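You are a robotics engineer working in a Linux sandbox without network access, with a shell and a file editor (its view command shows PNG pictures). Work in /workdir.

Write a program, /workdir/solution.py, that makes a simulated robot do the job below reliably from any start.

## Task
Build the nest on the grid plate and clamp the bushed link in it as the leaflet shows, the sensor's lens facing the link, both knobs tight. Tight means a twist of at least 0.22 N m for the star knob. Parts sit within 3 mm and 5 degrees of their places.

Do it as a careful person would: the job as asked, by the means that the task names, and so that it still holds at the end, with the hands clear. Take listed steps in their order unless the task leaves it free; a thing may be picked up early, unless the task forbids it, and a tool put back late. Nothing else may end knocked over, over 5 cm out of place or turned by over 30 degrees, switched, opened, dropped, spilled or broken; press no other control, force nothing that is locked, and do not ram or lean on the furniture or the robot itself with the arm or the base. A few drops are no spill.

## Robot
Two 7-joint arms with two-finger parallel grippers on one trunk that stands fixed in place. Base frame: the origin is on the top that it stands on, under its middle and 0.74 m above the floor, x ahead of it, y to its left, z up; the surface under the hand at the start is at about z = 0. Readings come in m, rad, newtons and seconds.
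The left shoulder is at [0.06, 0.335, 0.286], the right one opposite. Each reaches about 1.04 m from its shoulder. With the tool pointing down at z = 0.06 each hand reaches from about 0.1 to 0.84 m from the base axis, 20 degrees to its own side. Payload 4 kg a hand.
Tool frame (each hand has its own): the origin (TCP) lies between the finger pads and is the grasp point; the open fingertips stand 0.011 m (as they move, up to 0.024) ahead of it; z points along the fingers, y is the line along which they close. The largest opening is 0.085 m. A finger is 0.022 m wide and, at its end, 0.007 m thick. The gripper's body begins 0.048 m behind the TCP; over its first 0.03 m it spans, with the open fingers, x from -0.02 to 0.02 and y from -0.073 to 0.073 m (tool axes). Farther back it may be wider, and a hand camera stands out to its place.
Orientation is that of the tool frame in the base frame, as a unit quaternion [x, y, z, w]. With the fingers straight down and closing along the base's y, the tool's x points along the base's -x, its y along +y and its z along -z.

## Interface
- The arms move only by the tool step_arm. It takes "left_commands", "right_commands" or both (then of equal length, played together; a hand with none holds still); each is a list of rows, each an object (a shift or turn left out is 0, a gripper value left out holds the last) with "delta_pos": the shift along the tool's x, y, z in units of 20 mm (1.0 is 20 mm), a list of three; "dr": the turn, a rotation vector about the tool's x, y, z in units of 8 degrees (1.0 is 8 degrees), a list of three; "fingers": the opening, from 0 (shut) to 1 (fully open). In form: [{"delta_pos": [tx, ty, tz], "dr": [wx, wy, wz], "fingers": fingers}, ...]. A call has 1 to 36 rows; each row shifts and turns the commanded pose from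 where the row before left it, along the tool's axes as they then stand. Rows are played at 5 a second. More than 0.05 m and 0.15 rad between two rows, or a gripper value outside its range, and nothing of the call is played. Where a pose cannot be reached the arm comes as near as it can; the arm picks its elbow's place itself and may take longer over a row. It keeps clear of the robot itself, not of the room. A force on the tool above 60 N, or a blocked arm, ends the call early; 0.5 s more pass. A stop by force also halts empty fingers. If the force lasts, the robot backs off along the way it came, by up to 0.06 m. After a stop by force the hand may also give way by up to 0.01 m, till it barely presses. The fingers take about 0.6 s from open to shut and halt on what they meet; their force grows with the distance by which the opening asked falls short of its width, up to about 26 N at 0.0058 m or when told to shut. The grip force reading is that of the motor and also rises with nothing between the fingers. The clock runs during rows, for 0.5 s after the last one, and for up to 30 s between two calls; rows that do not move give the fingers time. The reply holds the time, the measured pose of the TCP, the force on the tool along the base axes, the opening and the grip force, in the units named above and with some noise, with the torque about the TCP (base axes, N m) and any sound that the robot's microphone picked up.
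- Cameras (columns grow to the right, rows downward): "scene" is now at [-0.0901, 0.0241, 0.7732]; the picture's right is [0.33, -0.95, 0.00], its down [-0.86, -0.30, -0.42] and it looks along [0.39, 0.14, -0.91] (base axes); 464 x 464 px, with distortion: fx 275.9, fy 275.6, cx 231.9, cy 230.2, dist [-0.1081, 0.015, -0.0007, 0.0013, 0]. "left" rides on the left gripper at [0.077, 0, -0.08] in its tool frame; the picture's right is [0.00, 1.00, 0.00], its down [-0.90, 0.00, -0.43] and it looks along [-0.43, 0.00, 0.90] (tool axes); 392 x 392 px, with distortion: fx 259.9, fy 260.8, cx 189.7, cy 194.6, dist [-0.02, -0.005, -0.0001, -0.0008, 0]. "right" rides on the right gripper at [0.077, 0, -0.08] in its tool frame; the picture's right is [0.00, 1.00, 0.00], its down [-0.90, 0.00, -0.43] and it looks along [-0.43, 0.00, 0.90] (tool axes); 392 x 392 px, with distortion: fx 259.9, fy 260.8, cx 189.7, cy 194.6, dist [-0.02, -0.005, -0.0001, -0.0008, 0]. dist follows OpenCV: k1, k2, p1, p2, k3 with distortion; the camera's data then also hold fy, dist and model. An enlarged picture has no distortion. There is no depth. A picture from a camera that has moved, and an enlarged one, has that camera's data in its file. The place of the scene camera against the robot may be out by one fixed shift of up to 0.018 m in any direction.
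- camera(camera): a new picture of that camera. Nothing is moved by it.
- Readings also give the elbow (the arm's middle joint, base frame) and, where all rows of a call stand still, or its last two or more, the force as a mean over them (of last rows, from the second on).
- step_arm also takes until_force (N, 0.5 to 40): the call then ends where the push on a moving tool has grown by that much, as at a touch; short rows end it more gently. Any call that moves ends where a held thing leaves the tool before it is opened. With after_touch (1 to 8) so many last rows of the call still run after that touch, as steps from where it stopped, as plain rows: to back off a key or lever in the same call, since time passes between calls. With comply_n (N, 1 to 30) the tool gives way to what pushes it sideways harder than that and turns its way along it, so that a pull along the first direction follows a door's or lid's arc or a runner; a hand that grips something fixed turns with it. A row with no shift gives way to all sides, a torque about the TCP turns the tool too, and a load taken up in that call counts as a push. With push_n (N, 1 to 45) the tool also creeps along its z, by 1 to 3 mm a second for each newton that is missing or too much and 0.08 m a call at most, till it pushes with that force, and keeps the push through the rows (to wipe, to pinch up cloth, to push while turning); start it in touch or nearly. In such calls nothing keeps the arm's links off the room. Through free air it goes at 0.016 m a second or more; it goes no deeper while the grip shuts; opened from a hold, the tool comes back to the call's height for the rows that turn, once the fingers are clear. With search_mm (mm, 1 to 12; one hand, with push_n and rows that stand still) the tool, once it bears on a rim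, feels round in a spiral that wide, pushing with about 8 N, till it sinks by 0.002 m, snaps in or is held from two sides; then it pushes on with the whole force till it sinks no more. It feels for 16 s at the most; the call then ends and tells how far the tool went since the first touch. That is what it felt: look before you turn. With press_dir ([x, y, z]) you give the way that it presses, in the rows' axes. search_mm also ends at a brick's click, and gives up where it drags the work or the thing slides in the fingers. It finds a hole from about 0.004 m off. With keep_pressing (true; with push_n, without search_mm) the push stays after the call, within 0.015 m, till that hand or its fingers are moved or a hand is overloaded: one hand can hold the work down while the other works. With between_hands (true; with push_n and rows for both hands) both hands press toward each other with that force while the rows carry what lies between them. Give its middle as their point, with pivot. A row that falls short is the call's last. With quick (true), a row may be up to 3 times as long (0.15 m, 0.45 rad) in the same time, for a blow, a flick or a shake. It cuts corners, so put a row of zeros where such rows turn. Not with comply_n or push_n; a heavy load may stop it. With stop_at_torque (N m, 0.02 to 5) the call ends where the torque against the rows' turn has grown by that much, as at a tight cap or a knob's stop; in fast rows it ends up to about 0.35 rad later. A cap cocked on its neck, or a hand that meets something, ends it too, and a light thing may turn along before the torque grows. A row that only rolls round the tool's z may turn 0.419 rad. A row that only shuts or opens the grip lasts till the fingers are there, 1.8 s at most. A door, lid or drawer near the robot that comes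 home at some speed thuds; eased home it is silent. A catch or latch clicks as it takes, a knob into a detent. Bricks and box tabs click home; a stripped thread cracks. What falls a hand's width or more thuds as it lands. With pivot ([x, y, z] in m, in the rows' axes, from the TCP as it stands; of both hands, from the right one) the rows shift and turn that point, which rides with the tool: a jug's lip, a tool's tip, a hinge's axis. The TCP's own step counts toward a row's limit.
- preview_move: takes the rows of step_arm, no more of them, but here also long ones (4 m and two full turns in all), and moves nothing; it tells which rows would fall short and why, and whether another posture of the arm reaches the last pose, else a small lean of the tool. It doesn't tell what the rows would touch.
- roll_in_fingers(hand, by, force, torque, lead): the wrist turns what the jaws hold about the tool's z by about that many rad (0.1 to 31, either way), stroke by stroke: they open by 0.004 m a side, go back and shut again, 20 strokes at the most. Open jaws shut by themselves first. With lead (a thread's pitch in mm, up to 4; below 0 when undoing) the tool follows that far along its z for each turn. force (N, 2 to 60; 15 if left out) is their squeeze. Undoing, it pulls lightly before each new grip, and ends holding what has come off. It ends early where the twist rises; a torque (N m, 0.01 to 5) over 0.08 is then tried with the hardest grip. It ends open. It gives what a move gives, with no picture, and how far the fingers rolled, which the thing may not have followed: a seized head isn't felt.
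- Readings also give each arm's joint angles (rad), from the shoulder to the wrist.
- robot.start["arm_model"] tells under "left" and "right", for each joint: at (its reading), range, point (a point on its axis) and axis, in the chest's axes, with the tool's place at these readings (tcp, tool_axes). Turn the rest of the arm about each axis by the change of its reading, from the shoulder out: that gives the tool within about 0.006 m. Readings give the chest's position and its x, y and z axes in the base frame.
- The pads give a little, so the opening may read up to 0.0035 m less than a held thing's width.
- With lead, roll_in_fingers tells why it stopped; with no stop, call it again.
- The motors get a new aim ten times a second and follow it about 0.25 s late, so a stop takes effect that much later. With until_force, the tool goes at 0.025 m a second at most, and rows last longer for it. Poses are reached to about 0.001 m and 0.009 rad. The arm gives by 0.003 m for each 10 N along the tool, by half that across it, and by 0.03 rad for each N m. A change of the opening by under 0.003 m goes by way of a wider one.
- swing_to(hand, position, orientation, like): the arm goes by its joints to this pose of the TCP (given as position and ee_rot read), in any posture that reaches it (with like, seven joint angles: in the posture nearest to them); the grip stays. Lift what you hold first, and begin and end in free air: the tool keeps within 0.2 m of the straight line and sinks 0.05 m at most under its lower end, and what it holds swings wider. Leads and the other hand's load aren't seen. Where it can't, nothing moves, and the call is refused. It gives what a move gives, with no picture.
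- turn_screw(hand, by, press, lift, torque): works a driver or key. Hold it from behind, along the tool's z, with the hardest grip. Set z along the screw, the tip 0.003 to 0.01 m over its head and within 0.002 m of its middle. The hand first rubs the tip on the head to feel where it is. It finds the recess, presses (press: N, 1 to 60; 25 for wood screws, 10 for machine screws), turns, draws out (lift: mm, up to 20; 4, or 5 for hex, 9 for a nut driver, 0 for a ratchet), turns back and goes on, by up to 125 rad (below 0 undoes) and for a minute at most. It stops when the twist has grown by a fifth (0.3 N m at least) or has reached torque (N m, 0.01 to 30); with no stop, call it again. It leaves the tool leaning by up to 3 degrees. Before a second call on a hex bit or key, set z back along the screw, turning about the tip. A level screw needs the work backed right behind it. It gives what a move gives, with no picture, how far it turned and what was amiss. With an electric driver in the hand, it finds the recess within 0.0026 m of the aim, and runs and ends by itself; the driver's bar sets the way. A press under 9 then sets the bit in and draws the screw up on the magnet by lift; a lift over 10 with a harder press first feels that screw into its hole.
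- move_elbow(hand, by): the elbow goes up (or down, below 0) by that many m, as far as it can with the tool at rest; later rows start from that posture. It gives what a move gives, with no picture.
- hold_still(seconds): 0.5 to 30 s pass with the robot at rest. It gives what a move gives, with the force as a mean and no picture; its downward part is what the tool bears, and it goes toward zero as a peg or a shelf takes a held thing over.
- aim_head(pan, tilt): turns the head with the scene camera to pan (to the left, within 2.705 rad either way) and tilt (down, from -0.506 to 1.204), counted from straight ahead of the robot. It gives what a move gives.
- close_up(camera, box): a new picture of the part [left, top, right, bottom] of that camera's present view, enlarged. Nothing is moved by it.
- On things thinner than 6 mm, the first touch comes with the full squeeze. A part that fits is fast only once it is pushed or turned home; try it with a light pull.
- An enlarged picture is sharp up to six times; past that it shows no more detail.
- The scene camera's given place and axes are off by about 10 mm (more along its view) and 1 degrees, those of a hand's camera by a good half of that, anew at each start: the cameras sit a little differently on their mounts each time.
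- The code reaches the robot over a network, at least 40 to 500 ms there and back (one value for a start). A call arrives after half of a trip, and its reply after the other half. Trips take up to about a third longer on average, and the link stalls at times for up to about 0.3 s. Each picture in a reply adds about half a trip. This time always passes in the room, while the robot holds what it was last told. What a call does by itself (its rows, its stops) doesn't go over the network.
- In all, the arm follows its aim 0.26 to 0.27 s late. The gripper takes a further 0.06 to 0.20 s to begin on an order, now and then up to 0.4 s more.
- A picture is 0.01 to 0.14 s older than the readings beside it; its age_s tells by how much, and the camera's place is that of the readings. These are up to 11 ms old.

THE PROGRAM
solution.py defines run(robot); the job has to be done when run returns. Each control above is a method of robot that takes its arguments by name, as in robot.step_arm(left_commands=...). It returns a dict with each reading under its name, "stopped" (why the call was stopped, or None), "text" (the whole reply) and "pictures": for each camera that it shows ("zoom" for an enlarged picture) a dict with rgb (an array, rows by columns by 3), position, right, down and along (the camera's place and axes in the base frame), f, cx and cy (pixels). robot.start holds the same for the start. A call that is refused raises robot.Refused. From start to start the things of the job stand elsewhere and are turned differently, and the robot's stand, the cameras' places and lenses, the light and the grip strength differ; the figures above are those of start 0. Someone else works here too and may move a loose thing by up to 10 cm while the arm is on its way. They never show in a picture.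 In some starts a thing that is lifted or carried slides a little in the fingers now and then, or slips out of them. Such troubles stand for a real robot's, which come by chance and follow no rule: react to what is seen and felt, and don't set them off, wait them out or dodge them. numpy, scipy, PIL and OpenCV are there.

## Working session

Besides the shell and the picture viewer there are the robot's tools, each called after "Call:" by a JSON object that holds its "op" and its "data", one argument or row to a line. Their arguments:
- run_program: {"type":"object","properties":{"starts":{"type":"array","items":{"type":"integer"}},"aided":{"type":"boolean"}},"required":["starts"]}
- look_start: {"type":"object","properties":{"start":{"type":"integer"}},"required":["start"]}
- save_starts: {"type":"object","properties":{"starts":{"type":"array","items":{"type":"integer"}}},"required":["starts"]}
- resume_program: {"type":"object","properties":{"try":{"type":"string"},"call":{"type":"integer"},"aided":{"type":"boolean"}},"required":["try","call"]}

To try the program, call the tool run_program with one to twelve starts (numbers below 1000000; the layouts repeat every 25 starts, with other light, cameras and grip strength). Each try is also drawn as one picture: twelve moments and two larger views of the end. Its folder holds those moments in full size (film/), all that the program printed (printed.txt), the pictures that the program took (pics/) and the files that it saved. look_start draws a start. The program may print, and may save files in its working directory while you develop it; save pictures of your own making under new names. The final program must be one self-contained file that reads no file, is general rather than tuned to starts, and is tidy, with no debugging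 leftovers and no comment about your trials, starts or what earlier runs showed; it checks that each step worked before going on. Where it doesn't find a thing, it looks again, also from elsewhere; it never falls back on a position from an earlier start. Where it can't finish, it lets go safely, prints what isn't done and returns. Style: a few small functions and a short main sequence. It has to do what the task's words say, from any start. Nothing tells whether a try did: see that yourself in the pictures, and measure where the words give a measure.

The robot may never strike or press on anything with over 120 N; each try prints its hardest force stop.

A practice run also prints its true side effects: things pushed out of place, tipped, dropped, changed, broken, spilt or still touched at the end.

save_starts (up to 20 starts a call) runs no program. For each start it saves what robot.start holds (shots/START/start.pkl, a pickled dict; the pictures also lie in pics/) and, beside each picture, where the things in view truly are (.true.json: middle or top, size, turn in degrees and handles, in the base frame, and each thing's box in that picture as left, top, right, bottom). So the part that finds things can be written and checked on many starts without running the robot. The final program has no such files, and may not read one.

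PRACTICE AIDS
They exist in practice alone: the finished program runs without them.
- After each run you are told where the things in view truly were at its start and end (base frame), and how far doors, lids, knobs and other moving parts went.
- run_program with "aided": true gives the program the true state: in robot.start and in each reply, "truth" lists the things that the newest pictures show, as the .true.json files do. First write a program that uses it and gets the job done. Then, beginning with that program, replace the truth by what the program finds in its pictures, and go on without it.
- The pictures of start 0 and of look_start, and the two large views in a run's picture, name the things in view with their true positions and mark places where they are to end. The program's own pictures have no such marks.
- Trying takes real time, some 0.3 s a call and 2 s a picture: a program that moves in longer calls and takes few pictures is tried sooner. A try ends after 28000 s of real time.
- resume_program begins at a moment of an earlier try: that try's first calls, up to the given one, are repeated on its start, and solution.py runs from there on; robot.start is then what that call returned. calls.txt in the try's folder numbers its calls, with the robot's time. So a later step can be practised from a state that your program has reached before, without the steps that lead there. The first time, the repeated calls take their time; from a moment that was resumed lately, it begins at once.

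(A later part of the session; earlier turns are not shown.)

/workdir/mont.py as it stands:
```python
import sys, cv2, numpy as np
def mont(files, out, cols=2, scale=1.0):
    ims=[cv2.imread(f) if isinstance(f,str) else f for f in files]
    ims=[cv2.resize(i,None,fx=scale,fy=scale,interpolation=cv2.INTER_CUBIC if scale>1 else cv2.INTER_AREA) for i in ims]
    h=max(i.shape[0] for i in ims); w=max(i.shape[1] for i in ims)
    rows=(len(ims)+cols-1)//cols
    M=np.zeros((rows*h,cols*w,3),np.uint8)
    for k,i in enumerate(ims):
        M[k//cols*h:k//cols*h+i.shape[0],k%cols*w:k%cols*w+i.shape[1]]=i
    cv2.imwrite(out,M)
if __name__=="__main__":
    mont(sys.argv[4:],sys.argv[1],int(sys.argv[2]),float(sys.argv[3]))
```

View /workdir/v/a.png

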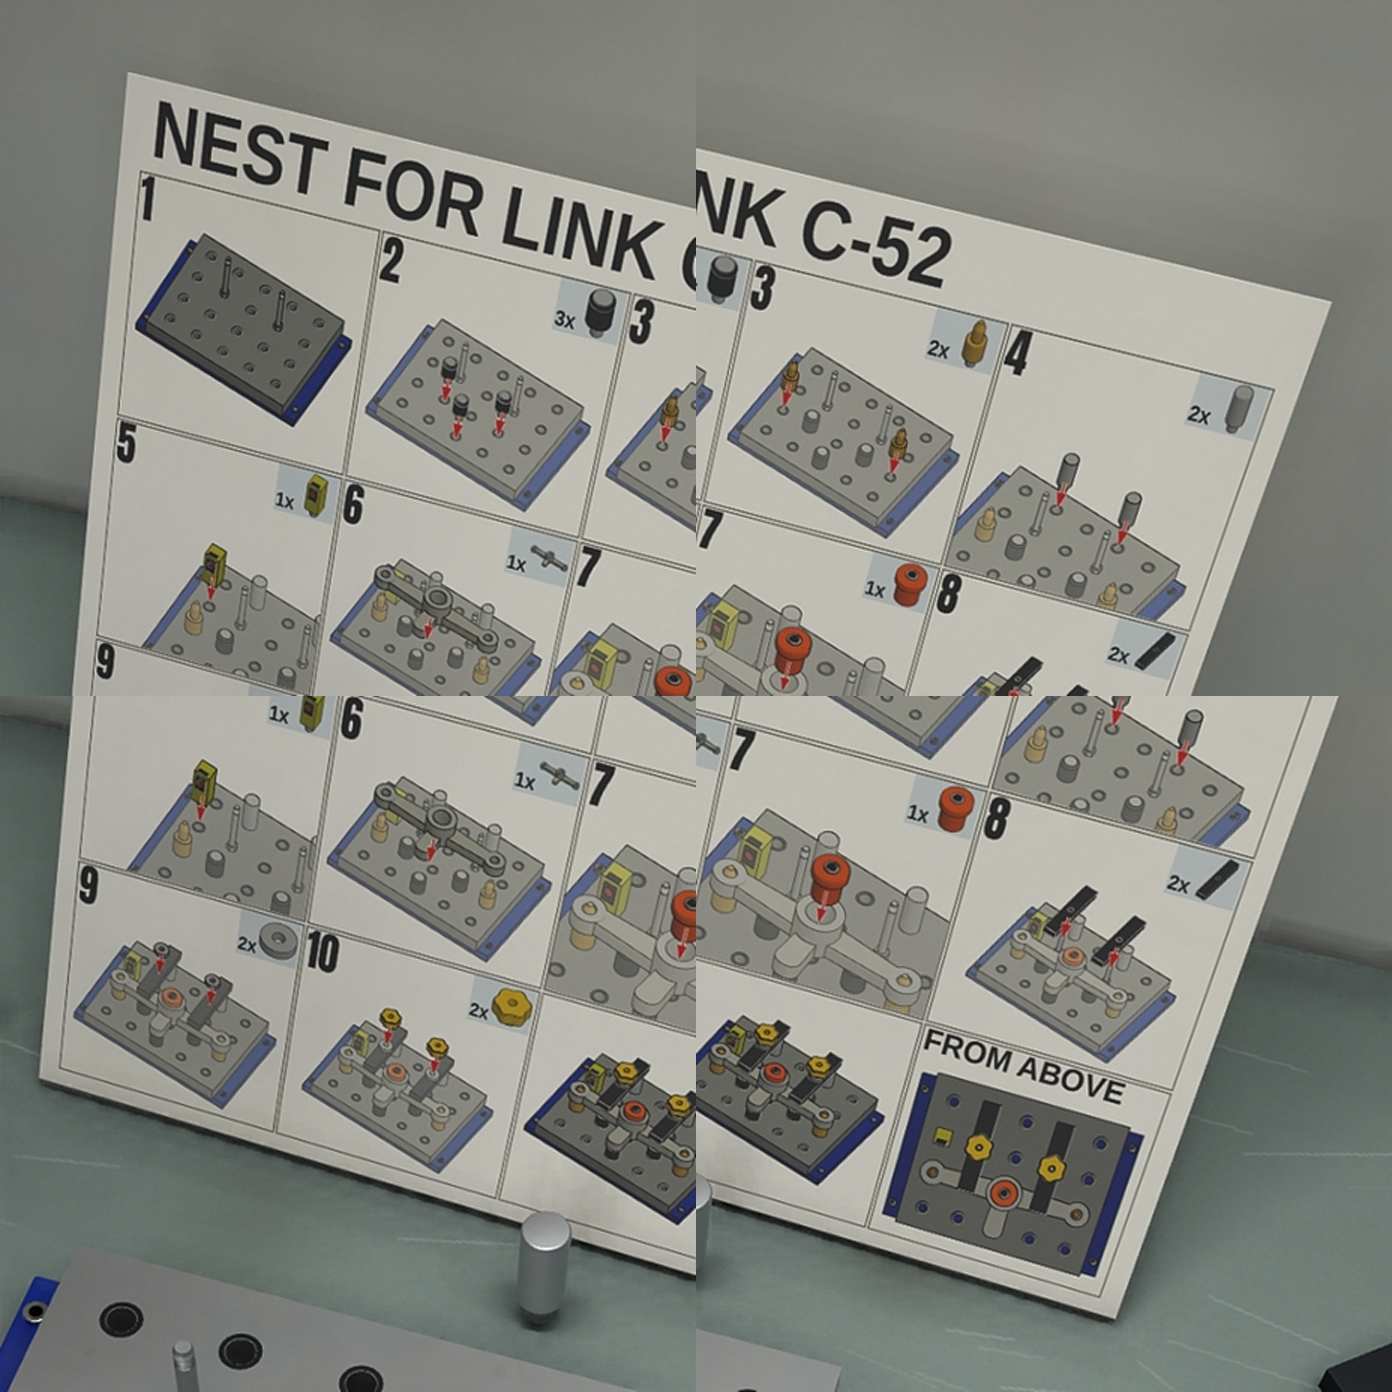

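View /workdir/v/b.png

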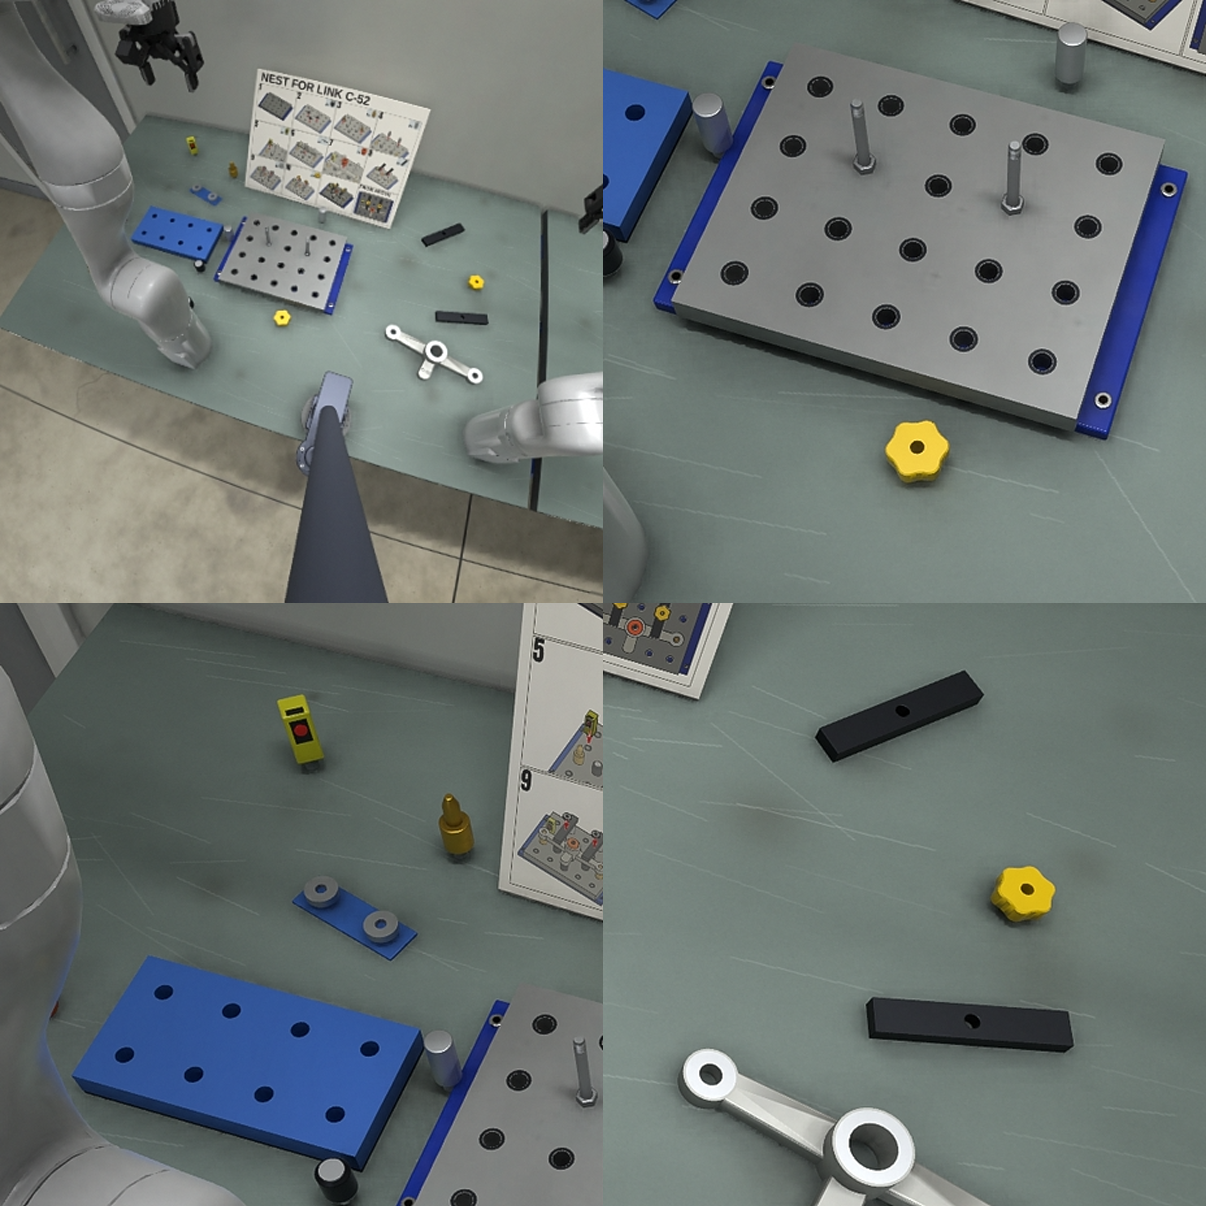

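```bash
cd /workdir; cat > lay.py <<'EOF'
import json,glob,collections
for s in range(20):
    th={}
    for c in ('scene','left','right'):
        for t in json.load(open(f'shots/{s}/pics/000_{c}.true.json'))['things']:
            th[(t['name'],tuple(t['centre']))]=t
    d=collections.defaultdict(list)
    for (n,c),t in sorted(th.items()): d[n].append(f"({c[0]:.3f},{c[1]:.3f},{c[2]:.3f}|{t['yaw']:.0f})")
    print(s,'; '.join(f"{n.split()[-1]} {''.join(v)}" for n,v in d.items()))
EOF
python3 lay.py; python3 - <<'EOF'
import pickle,cv2,sys
sys.path.insert(0,'/workdir')
from mont import mont
ims=[pickle.load(open(f'/workdir/shots/{s}/start.pkl','rb'))['pictures']['scene']['rgb'][...,::-1].copy() for s in range(20)]
mont(ims[:9],'/workdir/v/a.png',3,1)
mont(ims[9:18],'/workdir/v/b.png',3,1)
for s in range(20):
    S=pickle.load(open(f'/workdir/shots/{s}/start.pkl','rb'))
    print(s,S['left_position'],S['right_position'],S['chest position'],S['head pan, tilt'],S['pictures']['scene']['position'],S['pictures']['scene']['f'],S['pictures']['left']['f'],S['pictures']['right']['f'])
EOF
```

```text
0 link (0.185,-0.186,0.017|-103); board (0.325,0.495,0.011|-90); strap (0.315,-0.244,0.006|13)(0.541,-0.169,0.006|42); post (0.355,0.356,0.027|-50)(0.482,0.148,0.027|15); leaflet (0.619,0.175,0.133|-93); pin (0.561,0.433,0.030|92); bush (0.325,0.672,0.018|-85); sensor (0.612,0.585,0.030|-53); pad (0.247,0.390,0.019|144); knob (0.183,0.156,0.011|83)(0.416,-0.264,0.011|-97); washer (0.467,0.457,0.011|-107)(0.484,0.515,0.011|-107); stand (0.476,0.486,0.006|-107)
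1 link (0.177,-0.151,0.017|60); strap (0.358,-0.079,0.006|-4)(0.448,-0.064,0.006|-49); post (0.168,0.188,0.027|-56)(0.484,0.382,0.027|-78); leaflet (0.622,0.161,0.133|-89); pin (0.471,0.303,0.030|52)(0.572,0.485,0.030|-151); bush (0.189,0.241,0.018|-12); sensor (0.490,0.181,0.030|119); pad (0.151,0.358,0.019|40)(0.498,0.483,0.019|-109); knob (0.352,-0.228,0.011|163)(0.466,-0.218,0.011|13); washer (0.416,0.409,0.011|-97)(0.424,0.469,0.011|-97)
2 link (0.299,-0.186,0.017|-101); strap (0.156,-0.124,0.006|-22)(0.401,-0.059,0.006|0); post (0.116,0.274,0.027|-90)(0.156,0.362,0.027|10); pin (0.450,0.522,0.030|-169)(0.515,0.426,0.030|65); bush (0.428,0.308,0.018|49); sensor (0.422,0.235,0.030|112); pad (0.264,0.307,0.019|-45)(0.401,0.584,0.019|8)(0.463,0.395,0.019|142); knob (0.131,0.154,0.011|-34)(0.406,-0.176,0.011|49); washer (0.390,0.469,0.011|-96)(0.397,0.529,0.011|-96)
3 link (0.191,-0.027,0.017|-72); board (0.325,0.495,0.011|-90); strap (0.379,-0.104,0.006|-176)(0.596,-0.145,0.006|-72); post (0.475,0.666,0.027|45); pin (0.355,0.653,0.012|4)(0.512,0.522,0.030|-46); bush (0.463,0.173,0.018|-148); pad (0.385,0.371,0.019|-156)(0.403,0.641,0.019|-32)(0.455,0.397,0.019|150); knob (0.438,-0.097,0.011|-120)(0.450,-0.206,0.011|121); washer (0.456,0.472,0.011|-94)(0.460,0.532,0.011|-94); stand (0.458,0.502,0.006|-94)
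4 link (0.112,-0.027,0.017|-87); board (0.275,0.495,0.011|-90); strap (0.332,-0.101,0.006|145)(0.394,-0.259,0.006|163); post (0.198,0.665,0.027|-158)(0.420,0.272,0.027|-62); leaflet (0.570,0.174,0.133|-90); pin (0.463,0.673,0.030|48); bush (0.057,0.574,0.018|30); sensor (0.388,0.645,0.030|52); pad (0.404,0.377,0.019|-53)(0.560,0.511,0.019|-23); knob (0.243,-0.203,0.011|-163)(0.505,-0.114,0.011|-14); washer (0.386,0.532,0.011|-73)(0.404,0.475,0.011|-73)
5 link (0.233,-0.262,0.017|89); strap (0.311,-0.138,0.006|2)(0.417,0.257,0.006|-1); post (0.370,0.613,0.027|103)(0.436,0.414,0.027|-100); leaflet (0.564,0.150,0.133|-90); pin (0.297,0.580,0.030|-172); bush (0.111,0.199,0.018|-84); sensor (0.190,0.347,0.030|-79); pad (0.419,0.577,0.019|-169)(0.504,0.447,0.019|-82); knob (0.358,-0.296,0.011|172)(0.484,-0.162,0.011|123); washer (0.372,0.424,0.011|-81)(0.381,0.365,0.011|-81); stand (0.376,0.395,0.006|-81)
6 link (0.175,-0.093,0.017|-71); board (0.325,0.495,0.011|-90); strap (0.299,-0.066,0.006|-165)(0.490,-0.122,0.006|20); post (0.400,0.424,0.027|-94)(0.426,0.529,0.013|-92); pin (0.442,0.385,0.030|-4); bush (0.509,0.561,0.018|100); sensor (0.114,0.269,0.030|9); pad (0.248,0.374,0.019|-131)(0.471,0.629,0.019|-141)(0.520,0.445,0.019|-73); knob (0.323,-0.244,0.011|-14)(0.392,-0.261,0.011|-13); washer (0.435,0.505,0.011|-90)(0.435,0.565,0.011|-90)
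7 link (0.099,-0.126,0.017|171); strap (0.296,-0.093,0.006|-131)(0.364,-0.293,0.006|-121); post (0.411,0.199,0.027|-11)(0.431,0.431,0.027|26); leaflet (0.562,0.196,0.133|-89); pin (0.423,0.483,0.012|82)(0.427,0.361,0.030|-73); sensor (0.273,0.318,0.016|68); pad (0.169,0.374,0.019|99)(0.485,0.463,0.019|-65)(0.560,0.487,0.019|48); knob (0.264,-0.207,0.011|-102)(0.429,-0.058,0.011|-82); washer (0.385,0.455,0.011|-90)(0.385,0.515,0.011|-90)
8 link (0.141,-0.046,0.017|-95); strap (0.265,-0.086,0.006|-2)(0.423,-0.104,0.006|162); post (0.472,0.346,0.027|-8)(0.544,0.467,0.027|157); pin (0.598,0.614,0.030|156); bush (0.456,0.631,0.018|48); sensor (0.324,0.364,0.022|27); pad (0.142,0.328,0.019|-4)(0.168,0.248,0.019|49)(0.193,0.330,0.019|155); knob (0.318,-0.268,0.011|22)(0.627,-0.170,0.011|-112); washer (0.446,0.493,0.011|-121)(0.476,0.545,0.011|-121); stand (0.461,0.519,0.006|-121)
9 link (0.249,-0.191,0.017|-112); strap (0.378,-0.060,0.006|-14)(0.536,-0.094,0.006|-105); post (0.161,0.298,0.027|-178)(0.214,0.298,0.027|-137); pin (0.245,0.655,0.030|6)(0.583,0.575,0.030|84); bush (0.457,0.355,0.018|-80); sensor (0.448,0.418,0.030|74); pad (0.182,0.394,0.019|67)(0.225,0.495,0.019|-125)(0.361,0.661,0.019|34); knob (0.253,-0.028,0.011|71)(0.459,0.185,0.011|-13); washer (0.431,0.543,0.011|-77)(0.444,0.485,0.011|-77)
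10 link (0.248,-0.144,0.017|-89); board (0.325,0.495,0.011|-90); strap (0.129,0.166,0.006|21)(0.460,-0.019,0.006|174); post (0.414,0.417,0.027|112); pin (0.216,0.434,0.012|-86)(0.347,0.356,0.030|-10); bush (0.271,0.685,0.018|-132); sensor (0.447,0.293,0.030|95); pad (0.456,0.354,0.019|21)(0.474,0.410,0.019|131); knob (0.353,-0.304,0.011|-53)(0.522,-0.142,0.011|-49); washer (0.482,0.536,0.011|-99)(0.491,0.595,0.011|-99); stand (0.486,0.566,0.006|-99)
11 link (0.184,-0.113,0.017|-75); strap (0.305,-0.049,0.006|-173)(0.368,-0.309,0.006|49); post (0.187,0.241,0.027|-84)(0.207,0.365,0.027|35); pin (0.435,0.625,0.030|141)(0.520,0.543,0.030|-136); bush (0.501,0.642,0.018|161); pad (0.156,0.322,0.019|68)(0.158,0.194,0.019|46)(0.252,0.643,0.019|-70); knob (0.353,-0.171,0.011|52)(0.475,0.046,0.011|-63); washer (0.446,0.532,0.011|-78)(0.459,0.473,0.011|-78); stand (0.452,0.502,0.006|-78)
12 link (0.180,-0.076,0.017|-71); strap (0.304,-0.209,0.006|-169)(0.311,-0.021,0.006|3); post (0.236,0.752,0.027|169)(0.289,0.689,0.027|2); pin (0.426,0.431,0.030|-121)(0.433,0.521,0.030|-162); bush (0.367,0.723,0.018|80); sensor (0.422,0.299,0.030|111); pad (0.405,0.352,0.019|120)(0.509,0.537,0.019|93)(0.603,0.533,0.019|167); knob (0.403,0.029,0.011|-64)(0.447,-0.127,0.011|49); washer (0.431,0.638,0.011|-73)(0.448,0.581,0.011|-73)
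13 link (-0.116,0.105,0.017|37); strap (0.097,-0.037,0.006|-34)(0.171,-0.134,0.006|31); post (0.303,0.480,0.027|149)(0.348,0.532,0.027|-52); pin (0.423,0.282,0.030|-8)(0.481,0.258,0.030|-143); bush (0.271,0.410,0.018|40); sensor (0.423,0.154,0.030|177); pad (0.443,0.213,0.019|101)(0.588,0.527,0.019|-39)(0.617,0.463,0.019|-131); knob (-0.021,-0.108,0.011|-48)(0.251,-0.197,0.011|-35); washer (0.584,0.308,0.011|-163)(0.641,0.325,0.011|-163)
14 link (0.218,-0.061,0.017|96); strap (0.390,-0.036,0.006|-154)(0.561,-0.067,0.006|-42); post (0.210,0.690,0.027|-100)(0.651,0.509,0.027|166); pin (0.145,0.340,0.030|160)(0.273,0.649,0.030|-94); bush (0.182,0.143,0.018|-68); sensor (0.425,0.380,0.030|16); pad (0.350,0.666,0.019|168)(0.469,0.283,0.019|28)(0.511,0.599,0.019|-51); knob (0.335,-0.216,0.011|61)(0.418,-0.198,0.011|-164); washer (0.423,0.545,0.011|-86)(0.427,0.485,0.011|-86)
15 link (0.342,-0.335,0.017|14); strap (0.091,-0.186,0.006|59)(0.292,-0.177,0.006|24); post (0.388,0.569,0.027|-172)(0.420,0.169,0.027|-121); pin (0.004,0.399,0.030|-12)(0.451,0.324,0.030|177); bush (0.300,0.602,0.018|93); sensor (0.478,0.400,0.030|-2); pad (0.155,0.311,0.019|-19)(0.246,0.319,0.014|8)(0.423,0.243,0.019|133); knob (0.121,0.155,0.011|134)(0.425,-0.160,0.011|-128); washer (0.370,0.501,0.011|-83)(0.377,0.441,0.011|-83)
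16 link (0.172,-0.088,0.017|-110); board (0.275,0.545,0.011|-90); strap (0.311,-0.040,0.006|-25)(0.500,-0.023,0.006|-112); post (0.408,0.457,0.027|55); leaflet (0.575,0.289,0.133|-90); pin (0.530,0.663,0.030|122); bush (0.595,0.569,0.018|76); sensor (0.085,0.227,0.030|147); pad (0.152,0.289,0.019|-130)(0.434,0.336,0.019|137); knob (0.428,-0.210,0.011|94)(0.533,-0.146,0.011|134); washer (0.381,0.553,0.011|-113)(0.405,0.608,0.011|-113); stand (0.393,0.580,0.006|-113)
17 link (0.190,-0.024,0.017|101); board (0.325,0.545,0.011|-90); strap (0.307,-0.023,0.006|22)(0.465,-0.235,0.006|-65); post (0.478,0.329,0.027|-95)(0.486,0.378,0.027|44); pin (0.427,0.594,0.017|-70); bush (0.481,0.475,0.018|-10); sensor (0.426,0.462,0.030|-162); pad (0.150,0.223,0.019|-110)(0.236,0.485,0.019|-130)(0.505,0.531,0.019|40); knob (0.340,-0.153,0.011|-168)(0.392,0.017,0.011|163); washer (0.451,0.594,0.011|-80)(0.454,0.534,0.011|-85)
18 link (0.218,-0.143,0.017|84); strap (0.365,-0.107,0.006|37)(0.436,-0.248,0.006|-22); post (0.346,0.504,0.027|150)(0.366,0.579,0.027|-120); pin (0.127,0.274,0.030|-114)(0.447,0.382,0.030|-104); bush (0.462,0.485,0.018|-110); sensor (0.537,0.392,0.030|-88); pad (0.173,0.302,0.019|58)(0.258,0.638,0.019|130)(0.379,0.382,0.019|58); knob (0.275,-0.306,0.011|163)(0.537,-0.134,0.011|-73); washer (0.387,0.494,0.011|-88)(0.388,0.434,0.011|-88)
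19 link (0.225,-0.058,0.017|-72); board (0.325,0.495,0.011|-90); strap (0.376,-0.112,0.006|161)(0.472,0.014,0.006|25); leaflet (0.626,0.161,0.133|-90); pin (0.163,0.169,0.030|-36)(0.521,0.419,0.030|173); bush (0.443,0.657,0.018|-49); sensor (0.572,0.417,0.030|-73); pad (0.198,0.252,0.019|-107)(0.304,0.356,0.019|21)(0.564,0.588,0.019|-129); knob (0.494,-0.084,0.011|-3)(0.545,-0.225,0.011|-65); washer (0.467,0.445,0.011|-89)(0.468,0.385,0.011|-89)
0 [0.4359, 0.4506, 0.3728] [0.4536, 0.0764, 0.3436] [-0.0, -0.0002, 0.2858] [0.333, 1.143] [-0.0901  0.0241  0.7732] 275.9 259.9 259.9
1 [0.4246, 0.4615, 0.3756] [0.3753, 0.0299, 0.3012] [0.0003, -0.0, 0.2857] [0.3, 1.1] [-0.0853  0.0231  0.7765] 248.6 259.9 259.9
2 [0.4122, 0.5578, 0.3645] [0.3747, 0.0339, 0.2923] [0.0, -0.0001, 0.2859] [0.183, 1.093] [-0.0825  0.0143  0.777 ] 262.2 259.9 259.9
3 [0.3921, 0.584, 0.3021] [0.4535, 0.077, 0.3434] [0.0001, -0.0002, 0.2858] [0.415, 1.07] [-0.0858  0.0327  0.7789] 276.9 259.9 259.9
4 [0.3577, 0.5149, 0.3701] [0.3708, 0.0643, 0.3545] [-0.0001, -0.0001, 0.2858] [0.387, 1.019] [-0.0806  0.0324  0.7831] 248.4 259.9 259.9
5 [0.4202, 0.4652, 0.3802] [0.4515, 0.0873, 0.319] [0.0001, -0.0002, 0.2859] [0.239, 1.171] [-0.0912  0.0168  0.7711] 270.4 259.9 259.9
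6 [0.3895, 0.4971, 0.322] [0.3705, 0.0651, 0.2598] [-0.0001, 0.0001, 0.2858] [0.243, 1.093] [-0.0834  0.019   0.7771] 284.8 259.9 259.9
7 [0.4117, 0.473, 0.3829] [0.3751, 0.0261, 0.3178] [0.0001, 0.0, 0.2858] [0.316, 1.148] [-0.0904  0.0227  0.7728] 230.1 259.9 259.9
8 [0.4334, 0.4533, 0.3291] [0.3756, 0.0175, 0.3469] [-0.0, 0.0001, 0.2857] [0.342, 1.063] [-0.083   0.0275  0.7795] 225.2 259.9 259.9
9 [0.4083, 0.6321, 0.321] [0.3714, 0.0593, 0.2597] [-0.0001, -0.0001, 0.2857] [0.314, 1.063] [-0.0822  0.0253  0.7794] 254.7 259.9 259.9
10 [0.4243, 0.5821, 0.2851] [0.3764, 0.0098, 0.3434] [-0.0001, -0.0001, 0.2858] [0.356, 1.119] [-0.0886  0.0266  0.775 ] 283.2 259.9 259.9
11 [0.4087, 0.5516, 0.3503] [0.3689, 0.0737, 0.3843] [-0.0002, -0.0, 0.2858] [0.271, 1.07] [-0.082   0.0216  0.7788] 264.2 259.9 259.9
12 [0.3792, 0.5402, 0.3717] [0.3749, 0.0312, 0.2596] [0.0, -0.0, 0.2857] [0.428, 1.054] [-0.0849  0.0343  0.7801] 274.2 259.9 259.9
13 [0.4241, 0.6361, 0.2934] [0.3735, 0.0442, 0.2883] [-0.0002, -0.0, 0.2858] [0.255, 1.201] [-0.0943  0.0172  0.7692] 249.9 259.9 259.9
14 [0.1642, 0.6539, 0.3473] [0.376, 0.0165, 0.3083] [-0.0, -0.0001, 0.2856] [0.403, 1.002] [-0.0796  0.0343  0.7847] 258.6 259.9 259.9
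15 [0.4253, 0.4607, 0.3826] [0.3761, 0.007, 0.3171] [-0.0, -0.0, 0.286] [0.206, 1.199] [-0.0935  0.0138  0.7692] 255.2 259.9 259.9
16 [0.3927, 0.459, 0.3345] [0.3761, 0.0065, 0.345] [0.0, 0.0, 0.2859] [0.414, 1.119] [-0.0902  0.0305  0.775 ] 236.0 259.9 259.9
17 [0.4098, 0.4745, 0.3242] [0.3757, 0.0186, 0.3529] [0.0, 0.0, 0.286] [0.374, 1.086] [-0.0861  0.029   0.7775] 285.7 259.9 259.9
18 [0.4128, 0.5437, 0.2807] [0.3761, 0.0046, 0.3616] [0.0001, -0.0, 0.2857] [0.267, 0.988] [-0.0745  0.0234  0.7858] 280.4 259.9 259.9
19 [0.4007, 0.4889, 0.351] [0.3755, 0.0262, 0.2595] [0.0001, 0.0, 0.2856] [0.323, 1.059] [-0.0823  0.0261  0.7797] 236.8 259.9 259.9
```

View /workdir/v/a.png

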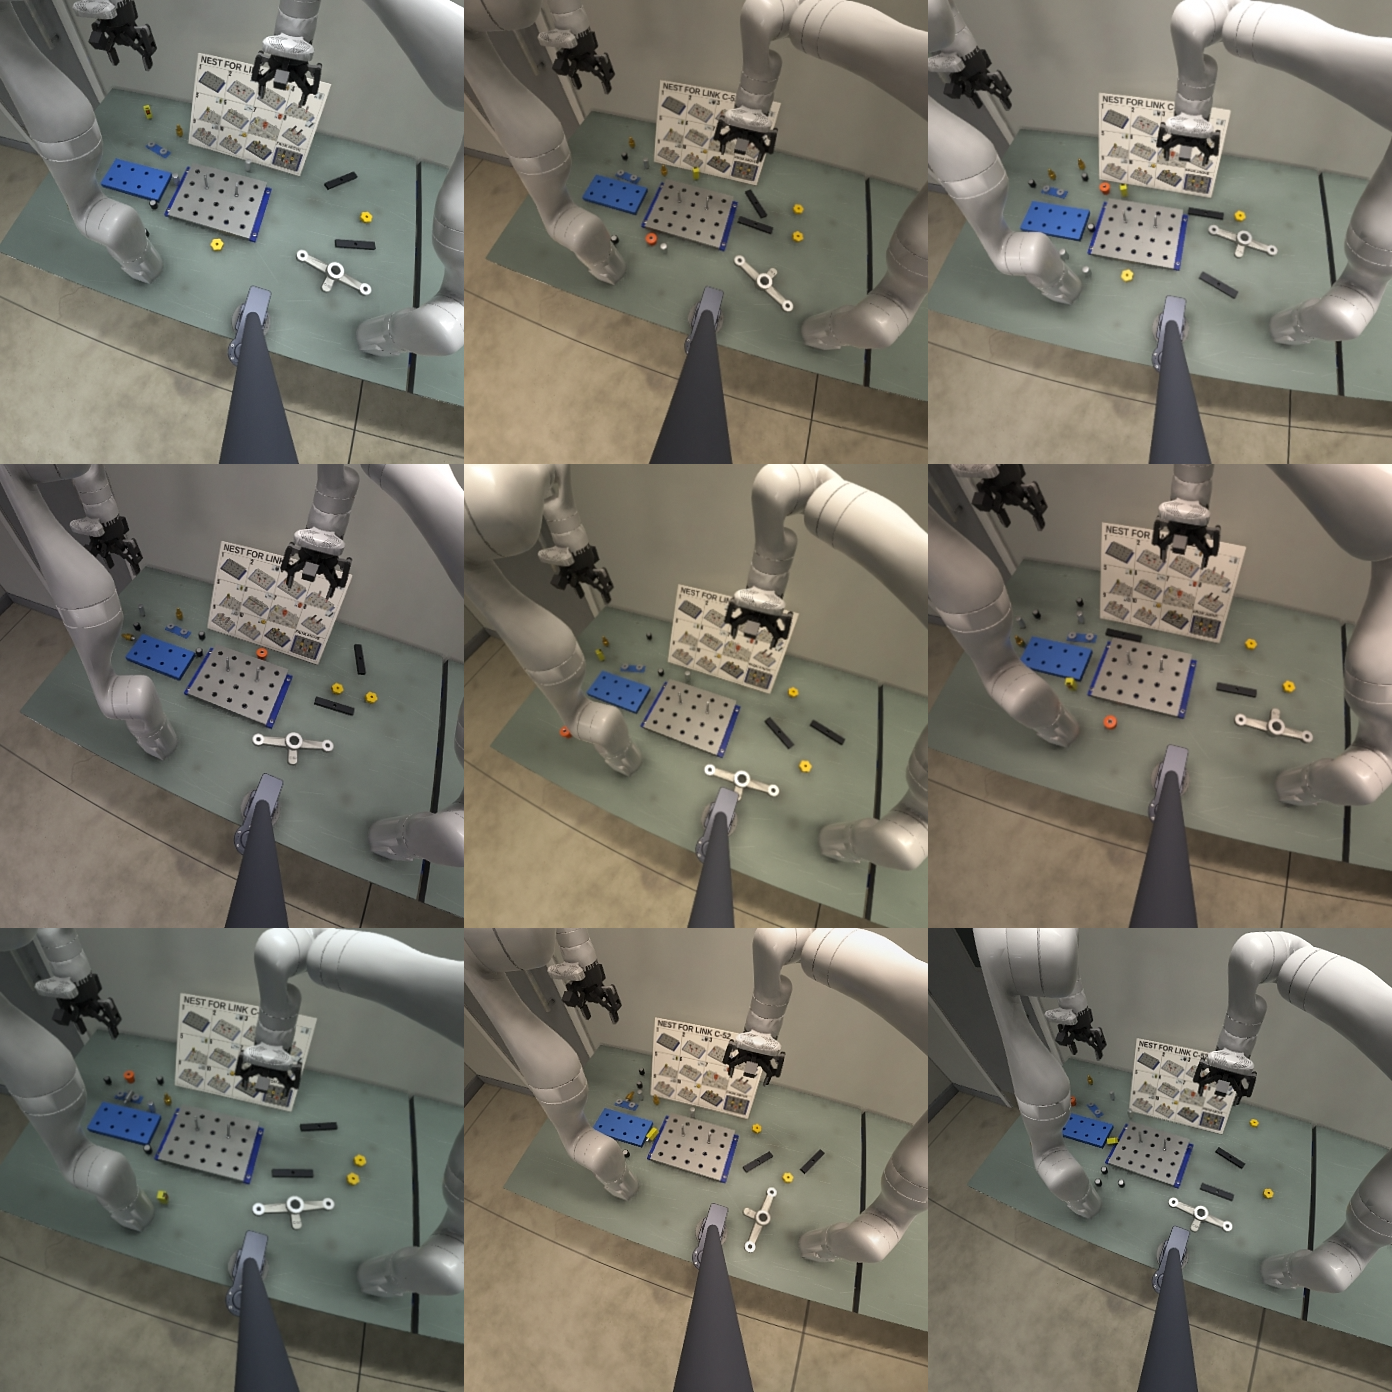

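View /workdir/v/b.png

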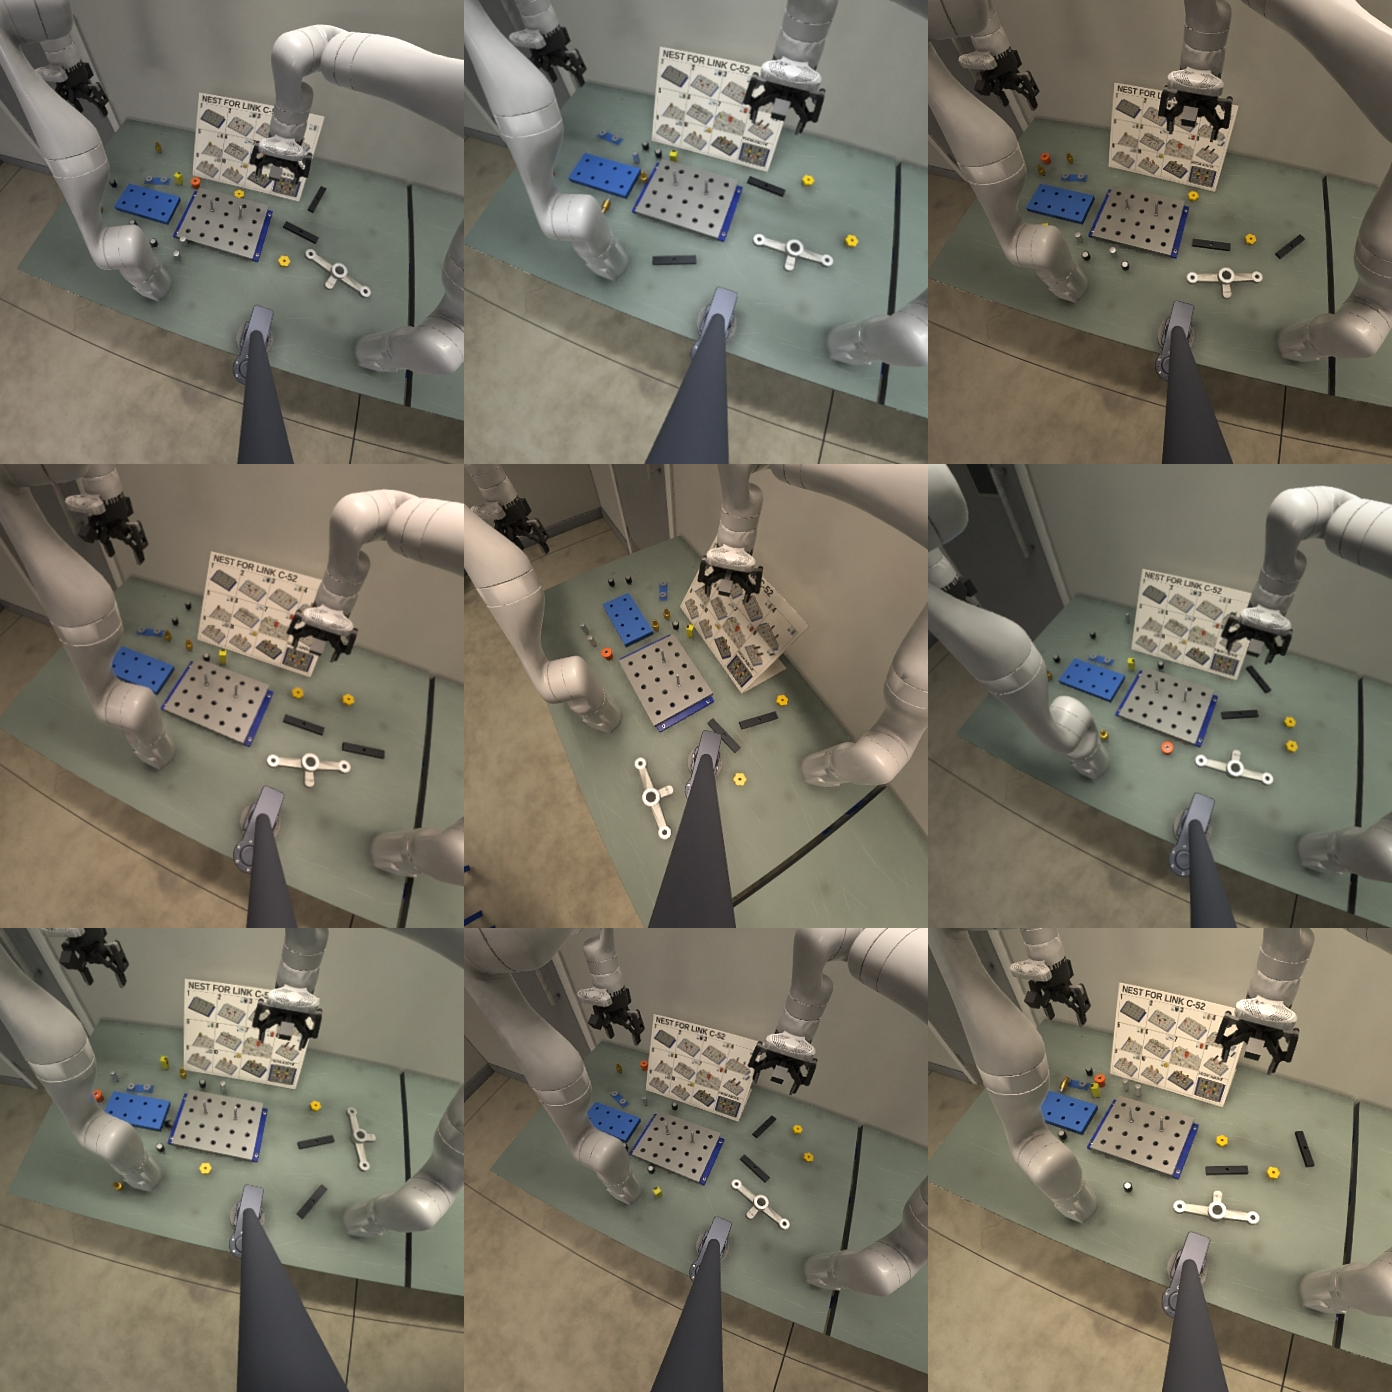

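```bash
cd /workdir; python3 - <<'EOF'
import json
for s in range(20):
    th={}
    for c in ('scene','left','right'):
        for t in json.load(open(f'shots/{s}/pics/000_{c}.true.json'))['things']:
            th[(t['name'],tuple(t['centre']))]=t
    for t in th.values():
        if t['tilt']!=0 and t['name']!='leaflet': print(s,t)
    print(s,[ (k) for k in json.load(open(f'shots/{s}/pics/000_scene.true.json')).keys()])
EOF
```

```text
0 ['time_s', 'things']
1 ['time_s', 'things']
2 ['time_s', 'things']
3 {'name': 'locating pin', 'centre': [0.355, 0.653, 0.012], 'size': [0.024, 0.024, 0.06], 'yaw': 4.0, 'tilt': 90, 'foot_top_z': [-0.005, 0.028]}
3 ['time_s', 'things']
4 ['time_s', 'things']
5 ['time_s', 'things']
6 {'name': 'heel post', 'centre': [0.426, 0.529, 0.013], 'size': [0.02, 0.02, 0.054], 'yaw': -92.0, 'tilt': 90, 'foot_top_z': [-0.001, 0.026]}
6 ['time_s', 'things']
7 {'name': 'part sensor', 'centre': [0.273, 0.318, 0.016], 'size': [0.022, 0.022, 0.06], 'yaw': 68.0, 'tilt': 82, 'foot_top_z': [-0.002, 0.035], 'box': [383, 48, 395, 75]}
7 {'name': 'locating pin', 'centre': [0.423, 0.483, 0.012], 'size': [0.024, 0.024, 0.06], 'yaw': 82.0, 'tilt': 90, 'foot_top_z': [-0.002, 0.026]}
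7 ['time_s', 'things']
8 {'name': 'part sensor', 'centre': [0.324, 0.364, 0.022], 'size': [0.022, 0.022, 0.06], 'yaw': 27.0, 'tilt': 58, 'foot_top_z': [-0.007, 0.051]}
8 ['time_s', 'things']
9 ['time_s', 'things']
10 {'name': 'locating pin', 'centre': [0.216, 0.434, 0.012], 'size': [0.024, 0.024, 0.06], 'yaw': -86.0, 'tilt': 90, 'foot_top_z': [-0.005, 0.029]}
10 ['time_s', 'things']
11 ['time_s', 'things']
12 ['time_s', 'things']
13 ['time_s', 'things']
14 ['time_s', 'things']
15 {'name': 'rest pad', 'centre': [0.246, 0.319, 0.014], 'size': [0.024, 0.024, 0.038], 'yaw': 8.0, 'tilt': 58, 'foot_top_z': [-0.007, 0.036]}
15 ['time_s', 'things']
16 ['time_s', 'things']
17 {'name': 'locating pin', 'centre': [0.427, 0.594, 0.017], 'size': [0.024, 0.024, 0.06], 'yaw': -70.0, 'tilt': 70, 'foot_top_z': [-0.009, 0.043]}
17 ['time_s', 'things']
18 ['time_s', 'things']
19 ['time_s', 'things']
```

```bash
cd /workdir; pip list 2>/dev/null | head -50; which gcc g++ cc; cat > solution.py <<'EOF'
import numpy as np, pickle, time
from scipy.spatial.transform import Rotation as Rot
def down(yaw, tilt=0.0):
    return Rot.from_euler('z', yaw) * Rot.from_quat([0,1,0,0]) * Rot.from_euler('y', tilt)
def run(robot):
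    log=[]
    st=dict(robot.start)
    def upd(r):
        st.update({k:v for k,v in r.items() if k!='pictures'})
    def move(hand,p,R):
        p0=np.array(st[hand+'_position']); R0=Rot.from_quat(st[hand+'_ee_rot'])
        rv=(R0.inv()*R).as_rotvec(); d=np.array(p)-p0
        n=int(max(np.linalg.norm(d)/0.035,np.linalg.norm(rv)/0.13))+1
        rows=[]
        for i in range(n):
            Ri=R0*Rot.from_rotvec(rv*i/n)
            rows.append(dict(delta_pos=(Ri.inv().apply(d/n)/0.02).tolist(),dr=(rv/n/np.radians(8)).tolist()))
        t=time.time()
        r=robot.step_arm(**{hand+'_commands':rows}); upd(r)
        print(n,'rows',time.time()-t,r['stopped'],list(r.get('pictures',{}).keys()),'err',np.round((np.array(st[hand+'_position'])-p)*1000,1),np.round((Rot.from_quat(st[hand+'_ee_rot']).inv()*R).as_rotvec()*1000,1), st[hand+'_joint angles'],st['t'])
        return r
    def shot(hand,zoom=False):
        t=time.time()
        r=robot.camera(camera=hand)
        log.append((hand,dict(st),r['pictures'][hand]))
        print('cam',time.time()-t)
        if zoom:
            for b in ([0,0,196,196],[196,0,392,196],[98,98,294,294]):
                r=robot.close_up(camera=hand,box=b); log.append((hand,dict(st),r['pictures']['zoom']))
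    r=move('right',[0.35,0.1,0.25],down(0)); print(r['text'])
    look=np.array([0.33,0.2,0.03])
    def aim(hand,yaw,tilt,dist):
        R=down(np.radians(yaw),np.radians(tilt))
        c=look-dist*R.apply([-0.43,0,0.903])
        move(hand,c-R.apply([0.077,0,-0.08]),R)
    for yaw,tilt in ((0,0),(0,25),(45,25),(90,25),(90,0),(45,0),(-45,10)):
        aim('right',yaw,tilt,0.27); shot('right',yaw==0)
    move('right',[0.35,-0.3,0.3],down(0))
    for yaw,tilt in ((0,0),(0,25),(-45,25),(-90,25),(-90,0),(-45,0),(45,10)):
        aim('left',yaw,tilt,0.27); shot('left',yaw==0)
    pickle.dump(log,open('log.pkl','wb'))
EOF
```

```text
which: no gcc in (/usr/local/sbin:/usr/local/bin:/usr/sbin:/usr/bin:/sbin:/bin)
which: no g++ in (/usr/local/sbin:/usr/local/bin:/usr/sbin:/usr/bin:/sbin:/bin)
which: no cc in (/usr/local/sbin:/usr/local/bin:/usr/sbin:/usr/bin:/sbin:/bin)
```

Call:
{"op": "run_program", "data": {
  "starts": [0]
}}

```text
start 0: the program ran to its end; ended at 50 s after 42 calls; force stops 0; side effects: none; picture: runs/004_start0/film.png
truly, at the start (base frame, m): rest pad middle [0.247, 0.39, 0.019], turned 144.0 degrees; part sensor middle [0.612, 0.585, 0.03], turned -53.0 degrees; locating pin middle [0.561, 0.433, 0.03], turned 92.0 degrees; heel post middle [0.355, 0.356, 0.027], turned -50.0 degrees; heel post middle [0.482, 0.148, 0.027], turned 15.0 degrees; alloy link middle [0.185, -0.186, 0.017], turned -103.0 degrees; orange bush middle [0.325, 0.672, 0.018], turned -85.0 degrees; clamp strap middle [0.541, -0.169, 0.006], turned 42.0 degrees; thick washer middle [0.484, 0.515, 0.011], turned -107.0 degrees; clamp strap middle [0.315, -0.244, 0.006], turned 13.0 degrees; thick washer middle [0.467, 0.457, 0.011], turned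 -107.0 degrees; star knob middle [0.183, 0.156, 0.011], turned 83.0 degrees; star knob middle [0.416, -0.264, 0.011], turned -97.0 degrees; leaflet middle [0.619, 0.175, 0.133], turned -93.0 degrees; washer stand middle [0.476, 0.486, 0.006], turned -107.0 degrees; blue parts board middle [0.325, 0.495, 0.011], turned -90.0 degrees
truly, at the end (base frame, m): rest pad middle [0.148, 0.374, 0.019], turned -78.0 degrees; rest pad middle [0.247, 0.39, 0.019], turned 144.0 degrees; rest pad middle [0.23, 0.643, 0.019], turned -127.0 degrees; part sensor middle [0.612, 0.585, 0.03], turned -53.0 degrees; locating pin middle [0.153, 0.639, 0.03], turned 25.0 degrees; locating pin middle [0.561, 0.433, 0.03], turned 92.0 degrees; heel post middle [0.355, 0.356, 0.027], turned -50.0 degrees; heel post middle [0.482, 0.148, 0.027], turned 15.0 degrees; alloy link middle [0.185, -0.186, 0.017], turned -103.0 degrees; orange bush middle [0.325, 0.672, 0.018], turned -85.0 degrees; clamp strap middle [0.541, -0.169, 0.006], turned 42.0 degrees; thick washer middle [0.484, 0.515, 0.011], turned -107.0 degrees; clamp strap middle [0.315, -0.244, 0.006], turned 13.0 degrees; thick washer middle [0.467, 0.457, 0.011], turned -107.0 degrees; star knob middle [0.183, 0.156, 0.011], turned 83.0 degrees; star knob middle [0.416, -0.264, 0.011], turned -97.0 degrees
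0.016, 1.288, 2.15]
right_elbow: [0.1887, -0.1578, 0.6462]
right joints allow a turn about the tool's z of: [5.934, -1.571]
chest position: [-0.0, -0.0002, 0.2858]
chest axes: [[1.0, 0.0, 0.0], [0.0, 1.0, 0.0], [0.0, 0.0, 1.0]]
head pan, tilt: [0.333, 1.143]
4 rows 1.2729251384735107 None [] err [ 0.9  0.2 -0.6] [-4. -2.  0.] [1.147, 0.731, -0.021, 1.154, 0.016, 1.26, 1.976] 3.4
cam 1.2578978538513184
4 rows 1.0641357898712158 None [] err [-1.1 -0.6  0.1] [ 1.5 -5.1  2.4] [0.845, 1.084, -0.162, 0.522, -0.215, 1.801, 2.182] 6.6
cam 1.5546231269836426
7 rows 1.09696364402771 None [] err [  7.  -18.5   0. ] [ 241.8    3.  -502. ] [0.89, 1.246, -0.396, 0.176, 0.054, 2.039, 2.309] 10.1
cam 1.0373547077178955
11 rows 1.123748540878296 None [] err [ 29.9 -29.   -0.9] [  562.5     7.6 -1194.2] [0.897, 1.257, -0.393, 0.152, 0.058, 2.058, 2.332] 11.6
cam 1.1953258514404297
11 rows 2.0288245677948 None [] err [ 1.2  0.6 -0.4] [ 1.4  1.4 -1.4] [0.564, 0.993, -1.227, 1.213, 0.911, 1.496, 3.063] 15.1
cam 1.2795155048370361
7 rows 1.3048908710479736 None [] err [-1.  -0.9  1.3] [-6.   4.   0.5] [0.653, 0.904, -1.058, 1.236, 0.773, 1.412, 2.288] 17.7
cam 1.4664506912231445
13 rows 2.8002352714538574 None [] err [-0.3  0.2 -0.5] [-6.7 -4.5 -4.1] [0.681, 0.869, -0.789, 1.114, 0.429, 1.278, 1.004] 21.5
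cam 1.2438287734985352
15 rows 2.758948802947998 None [] err [-0.3  0.4 -1. ] [2. 6. 8.] [-1.232, 0.387, -1.726, 1.881, 0.394, 1.335, 2.548] 25.9
10 rows 4.013279676437378 None [] err [-0.7  0.4 -0.6] [4. 2. 0.] [1.662, 0.852, 2.002, 2.243, -0.763, 1.401, -2.468] 31.0
cam 1.1991760730743408
4 rows 1.439331293106079 None [] err [ 0.5 -0.4  0.3] [-7.4 -5.1 -3.7] [1.066, 0.934, 1.482, 1.726, -0.71, 1.784, -2.557] 34.4
cam 1.197575569152832
7 rows 1.4526147842407227 None [] err [ 0.3 -0.   0.5] [ 4.7 -4.3  2.2] [1.326, 0.866, 1.381, 1.71, -0.504, 1.576, -2.173] 38.2
cam 1.3831286430358887
7 rows 1.4821455478668213 None [] err [ 0.2  0.6 -0.9] [ 3.7  0.2 -3.5] [1.67, 0.707, 1.344, 1.911, -0.293, 1.222, -1.78] 40.8
cam 1.1056053638458252
4 rows 1.0742509365081787 None [] err [-0.5 -0.3  1.1] [1.4 7.1 2.8] [1.508, 0.253, 1.435, 2.19, -0.321, 0.941, -1.457] 42.9
cam 1.1984450817108154
7 rows 1.9845569133758545 None [] err [ 0.2 -0.  -1.2] [ 2.9 -3.4  1.4] [1.717, 0.447, 1.758, 2.248, -0.508, 1.042, -2.026] 45.5
cam 1.5125644207000732
13 rows 1.9175348281860352 None [] err [ 0.4 -0.6 -0. ] [-1.4 -1.4  6.1] [1.335, 0.963, 1.929, 2.105, -0.864, 1.703, -3.065] 49.4
cam 1.2074544429779053
```

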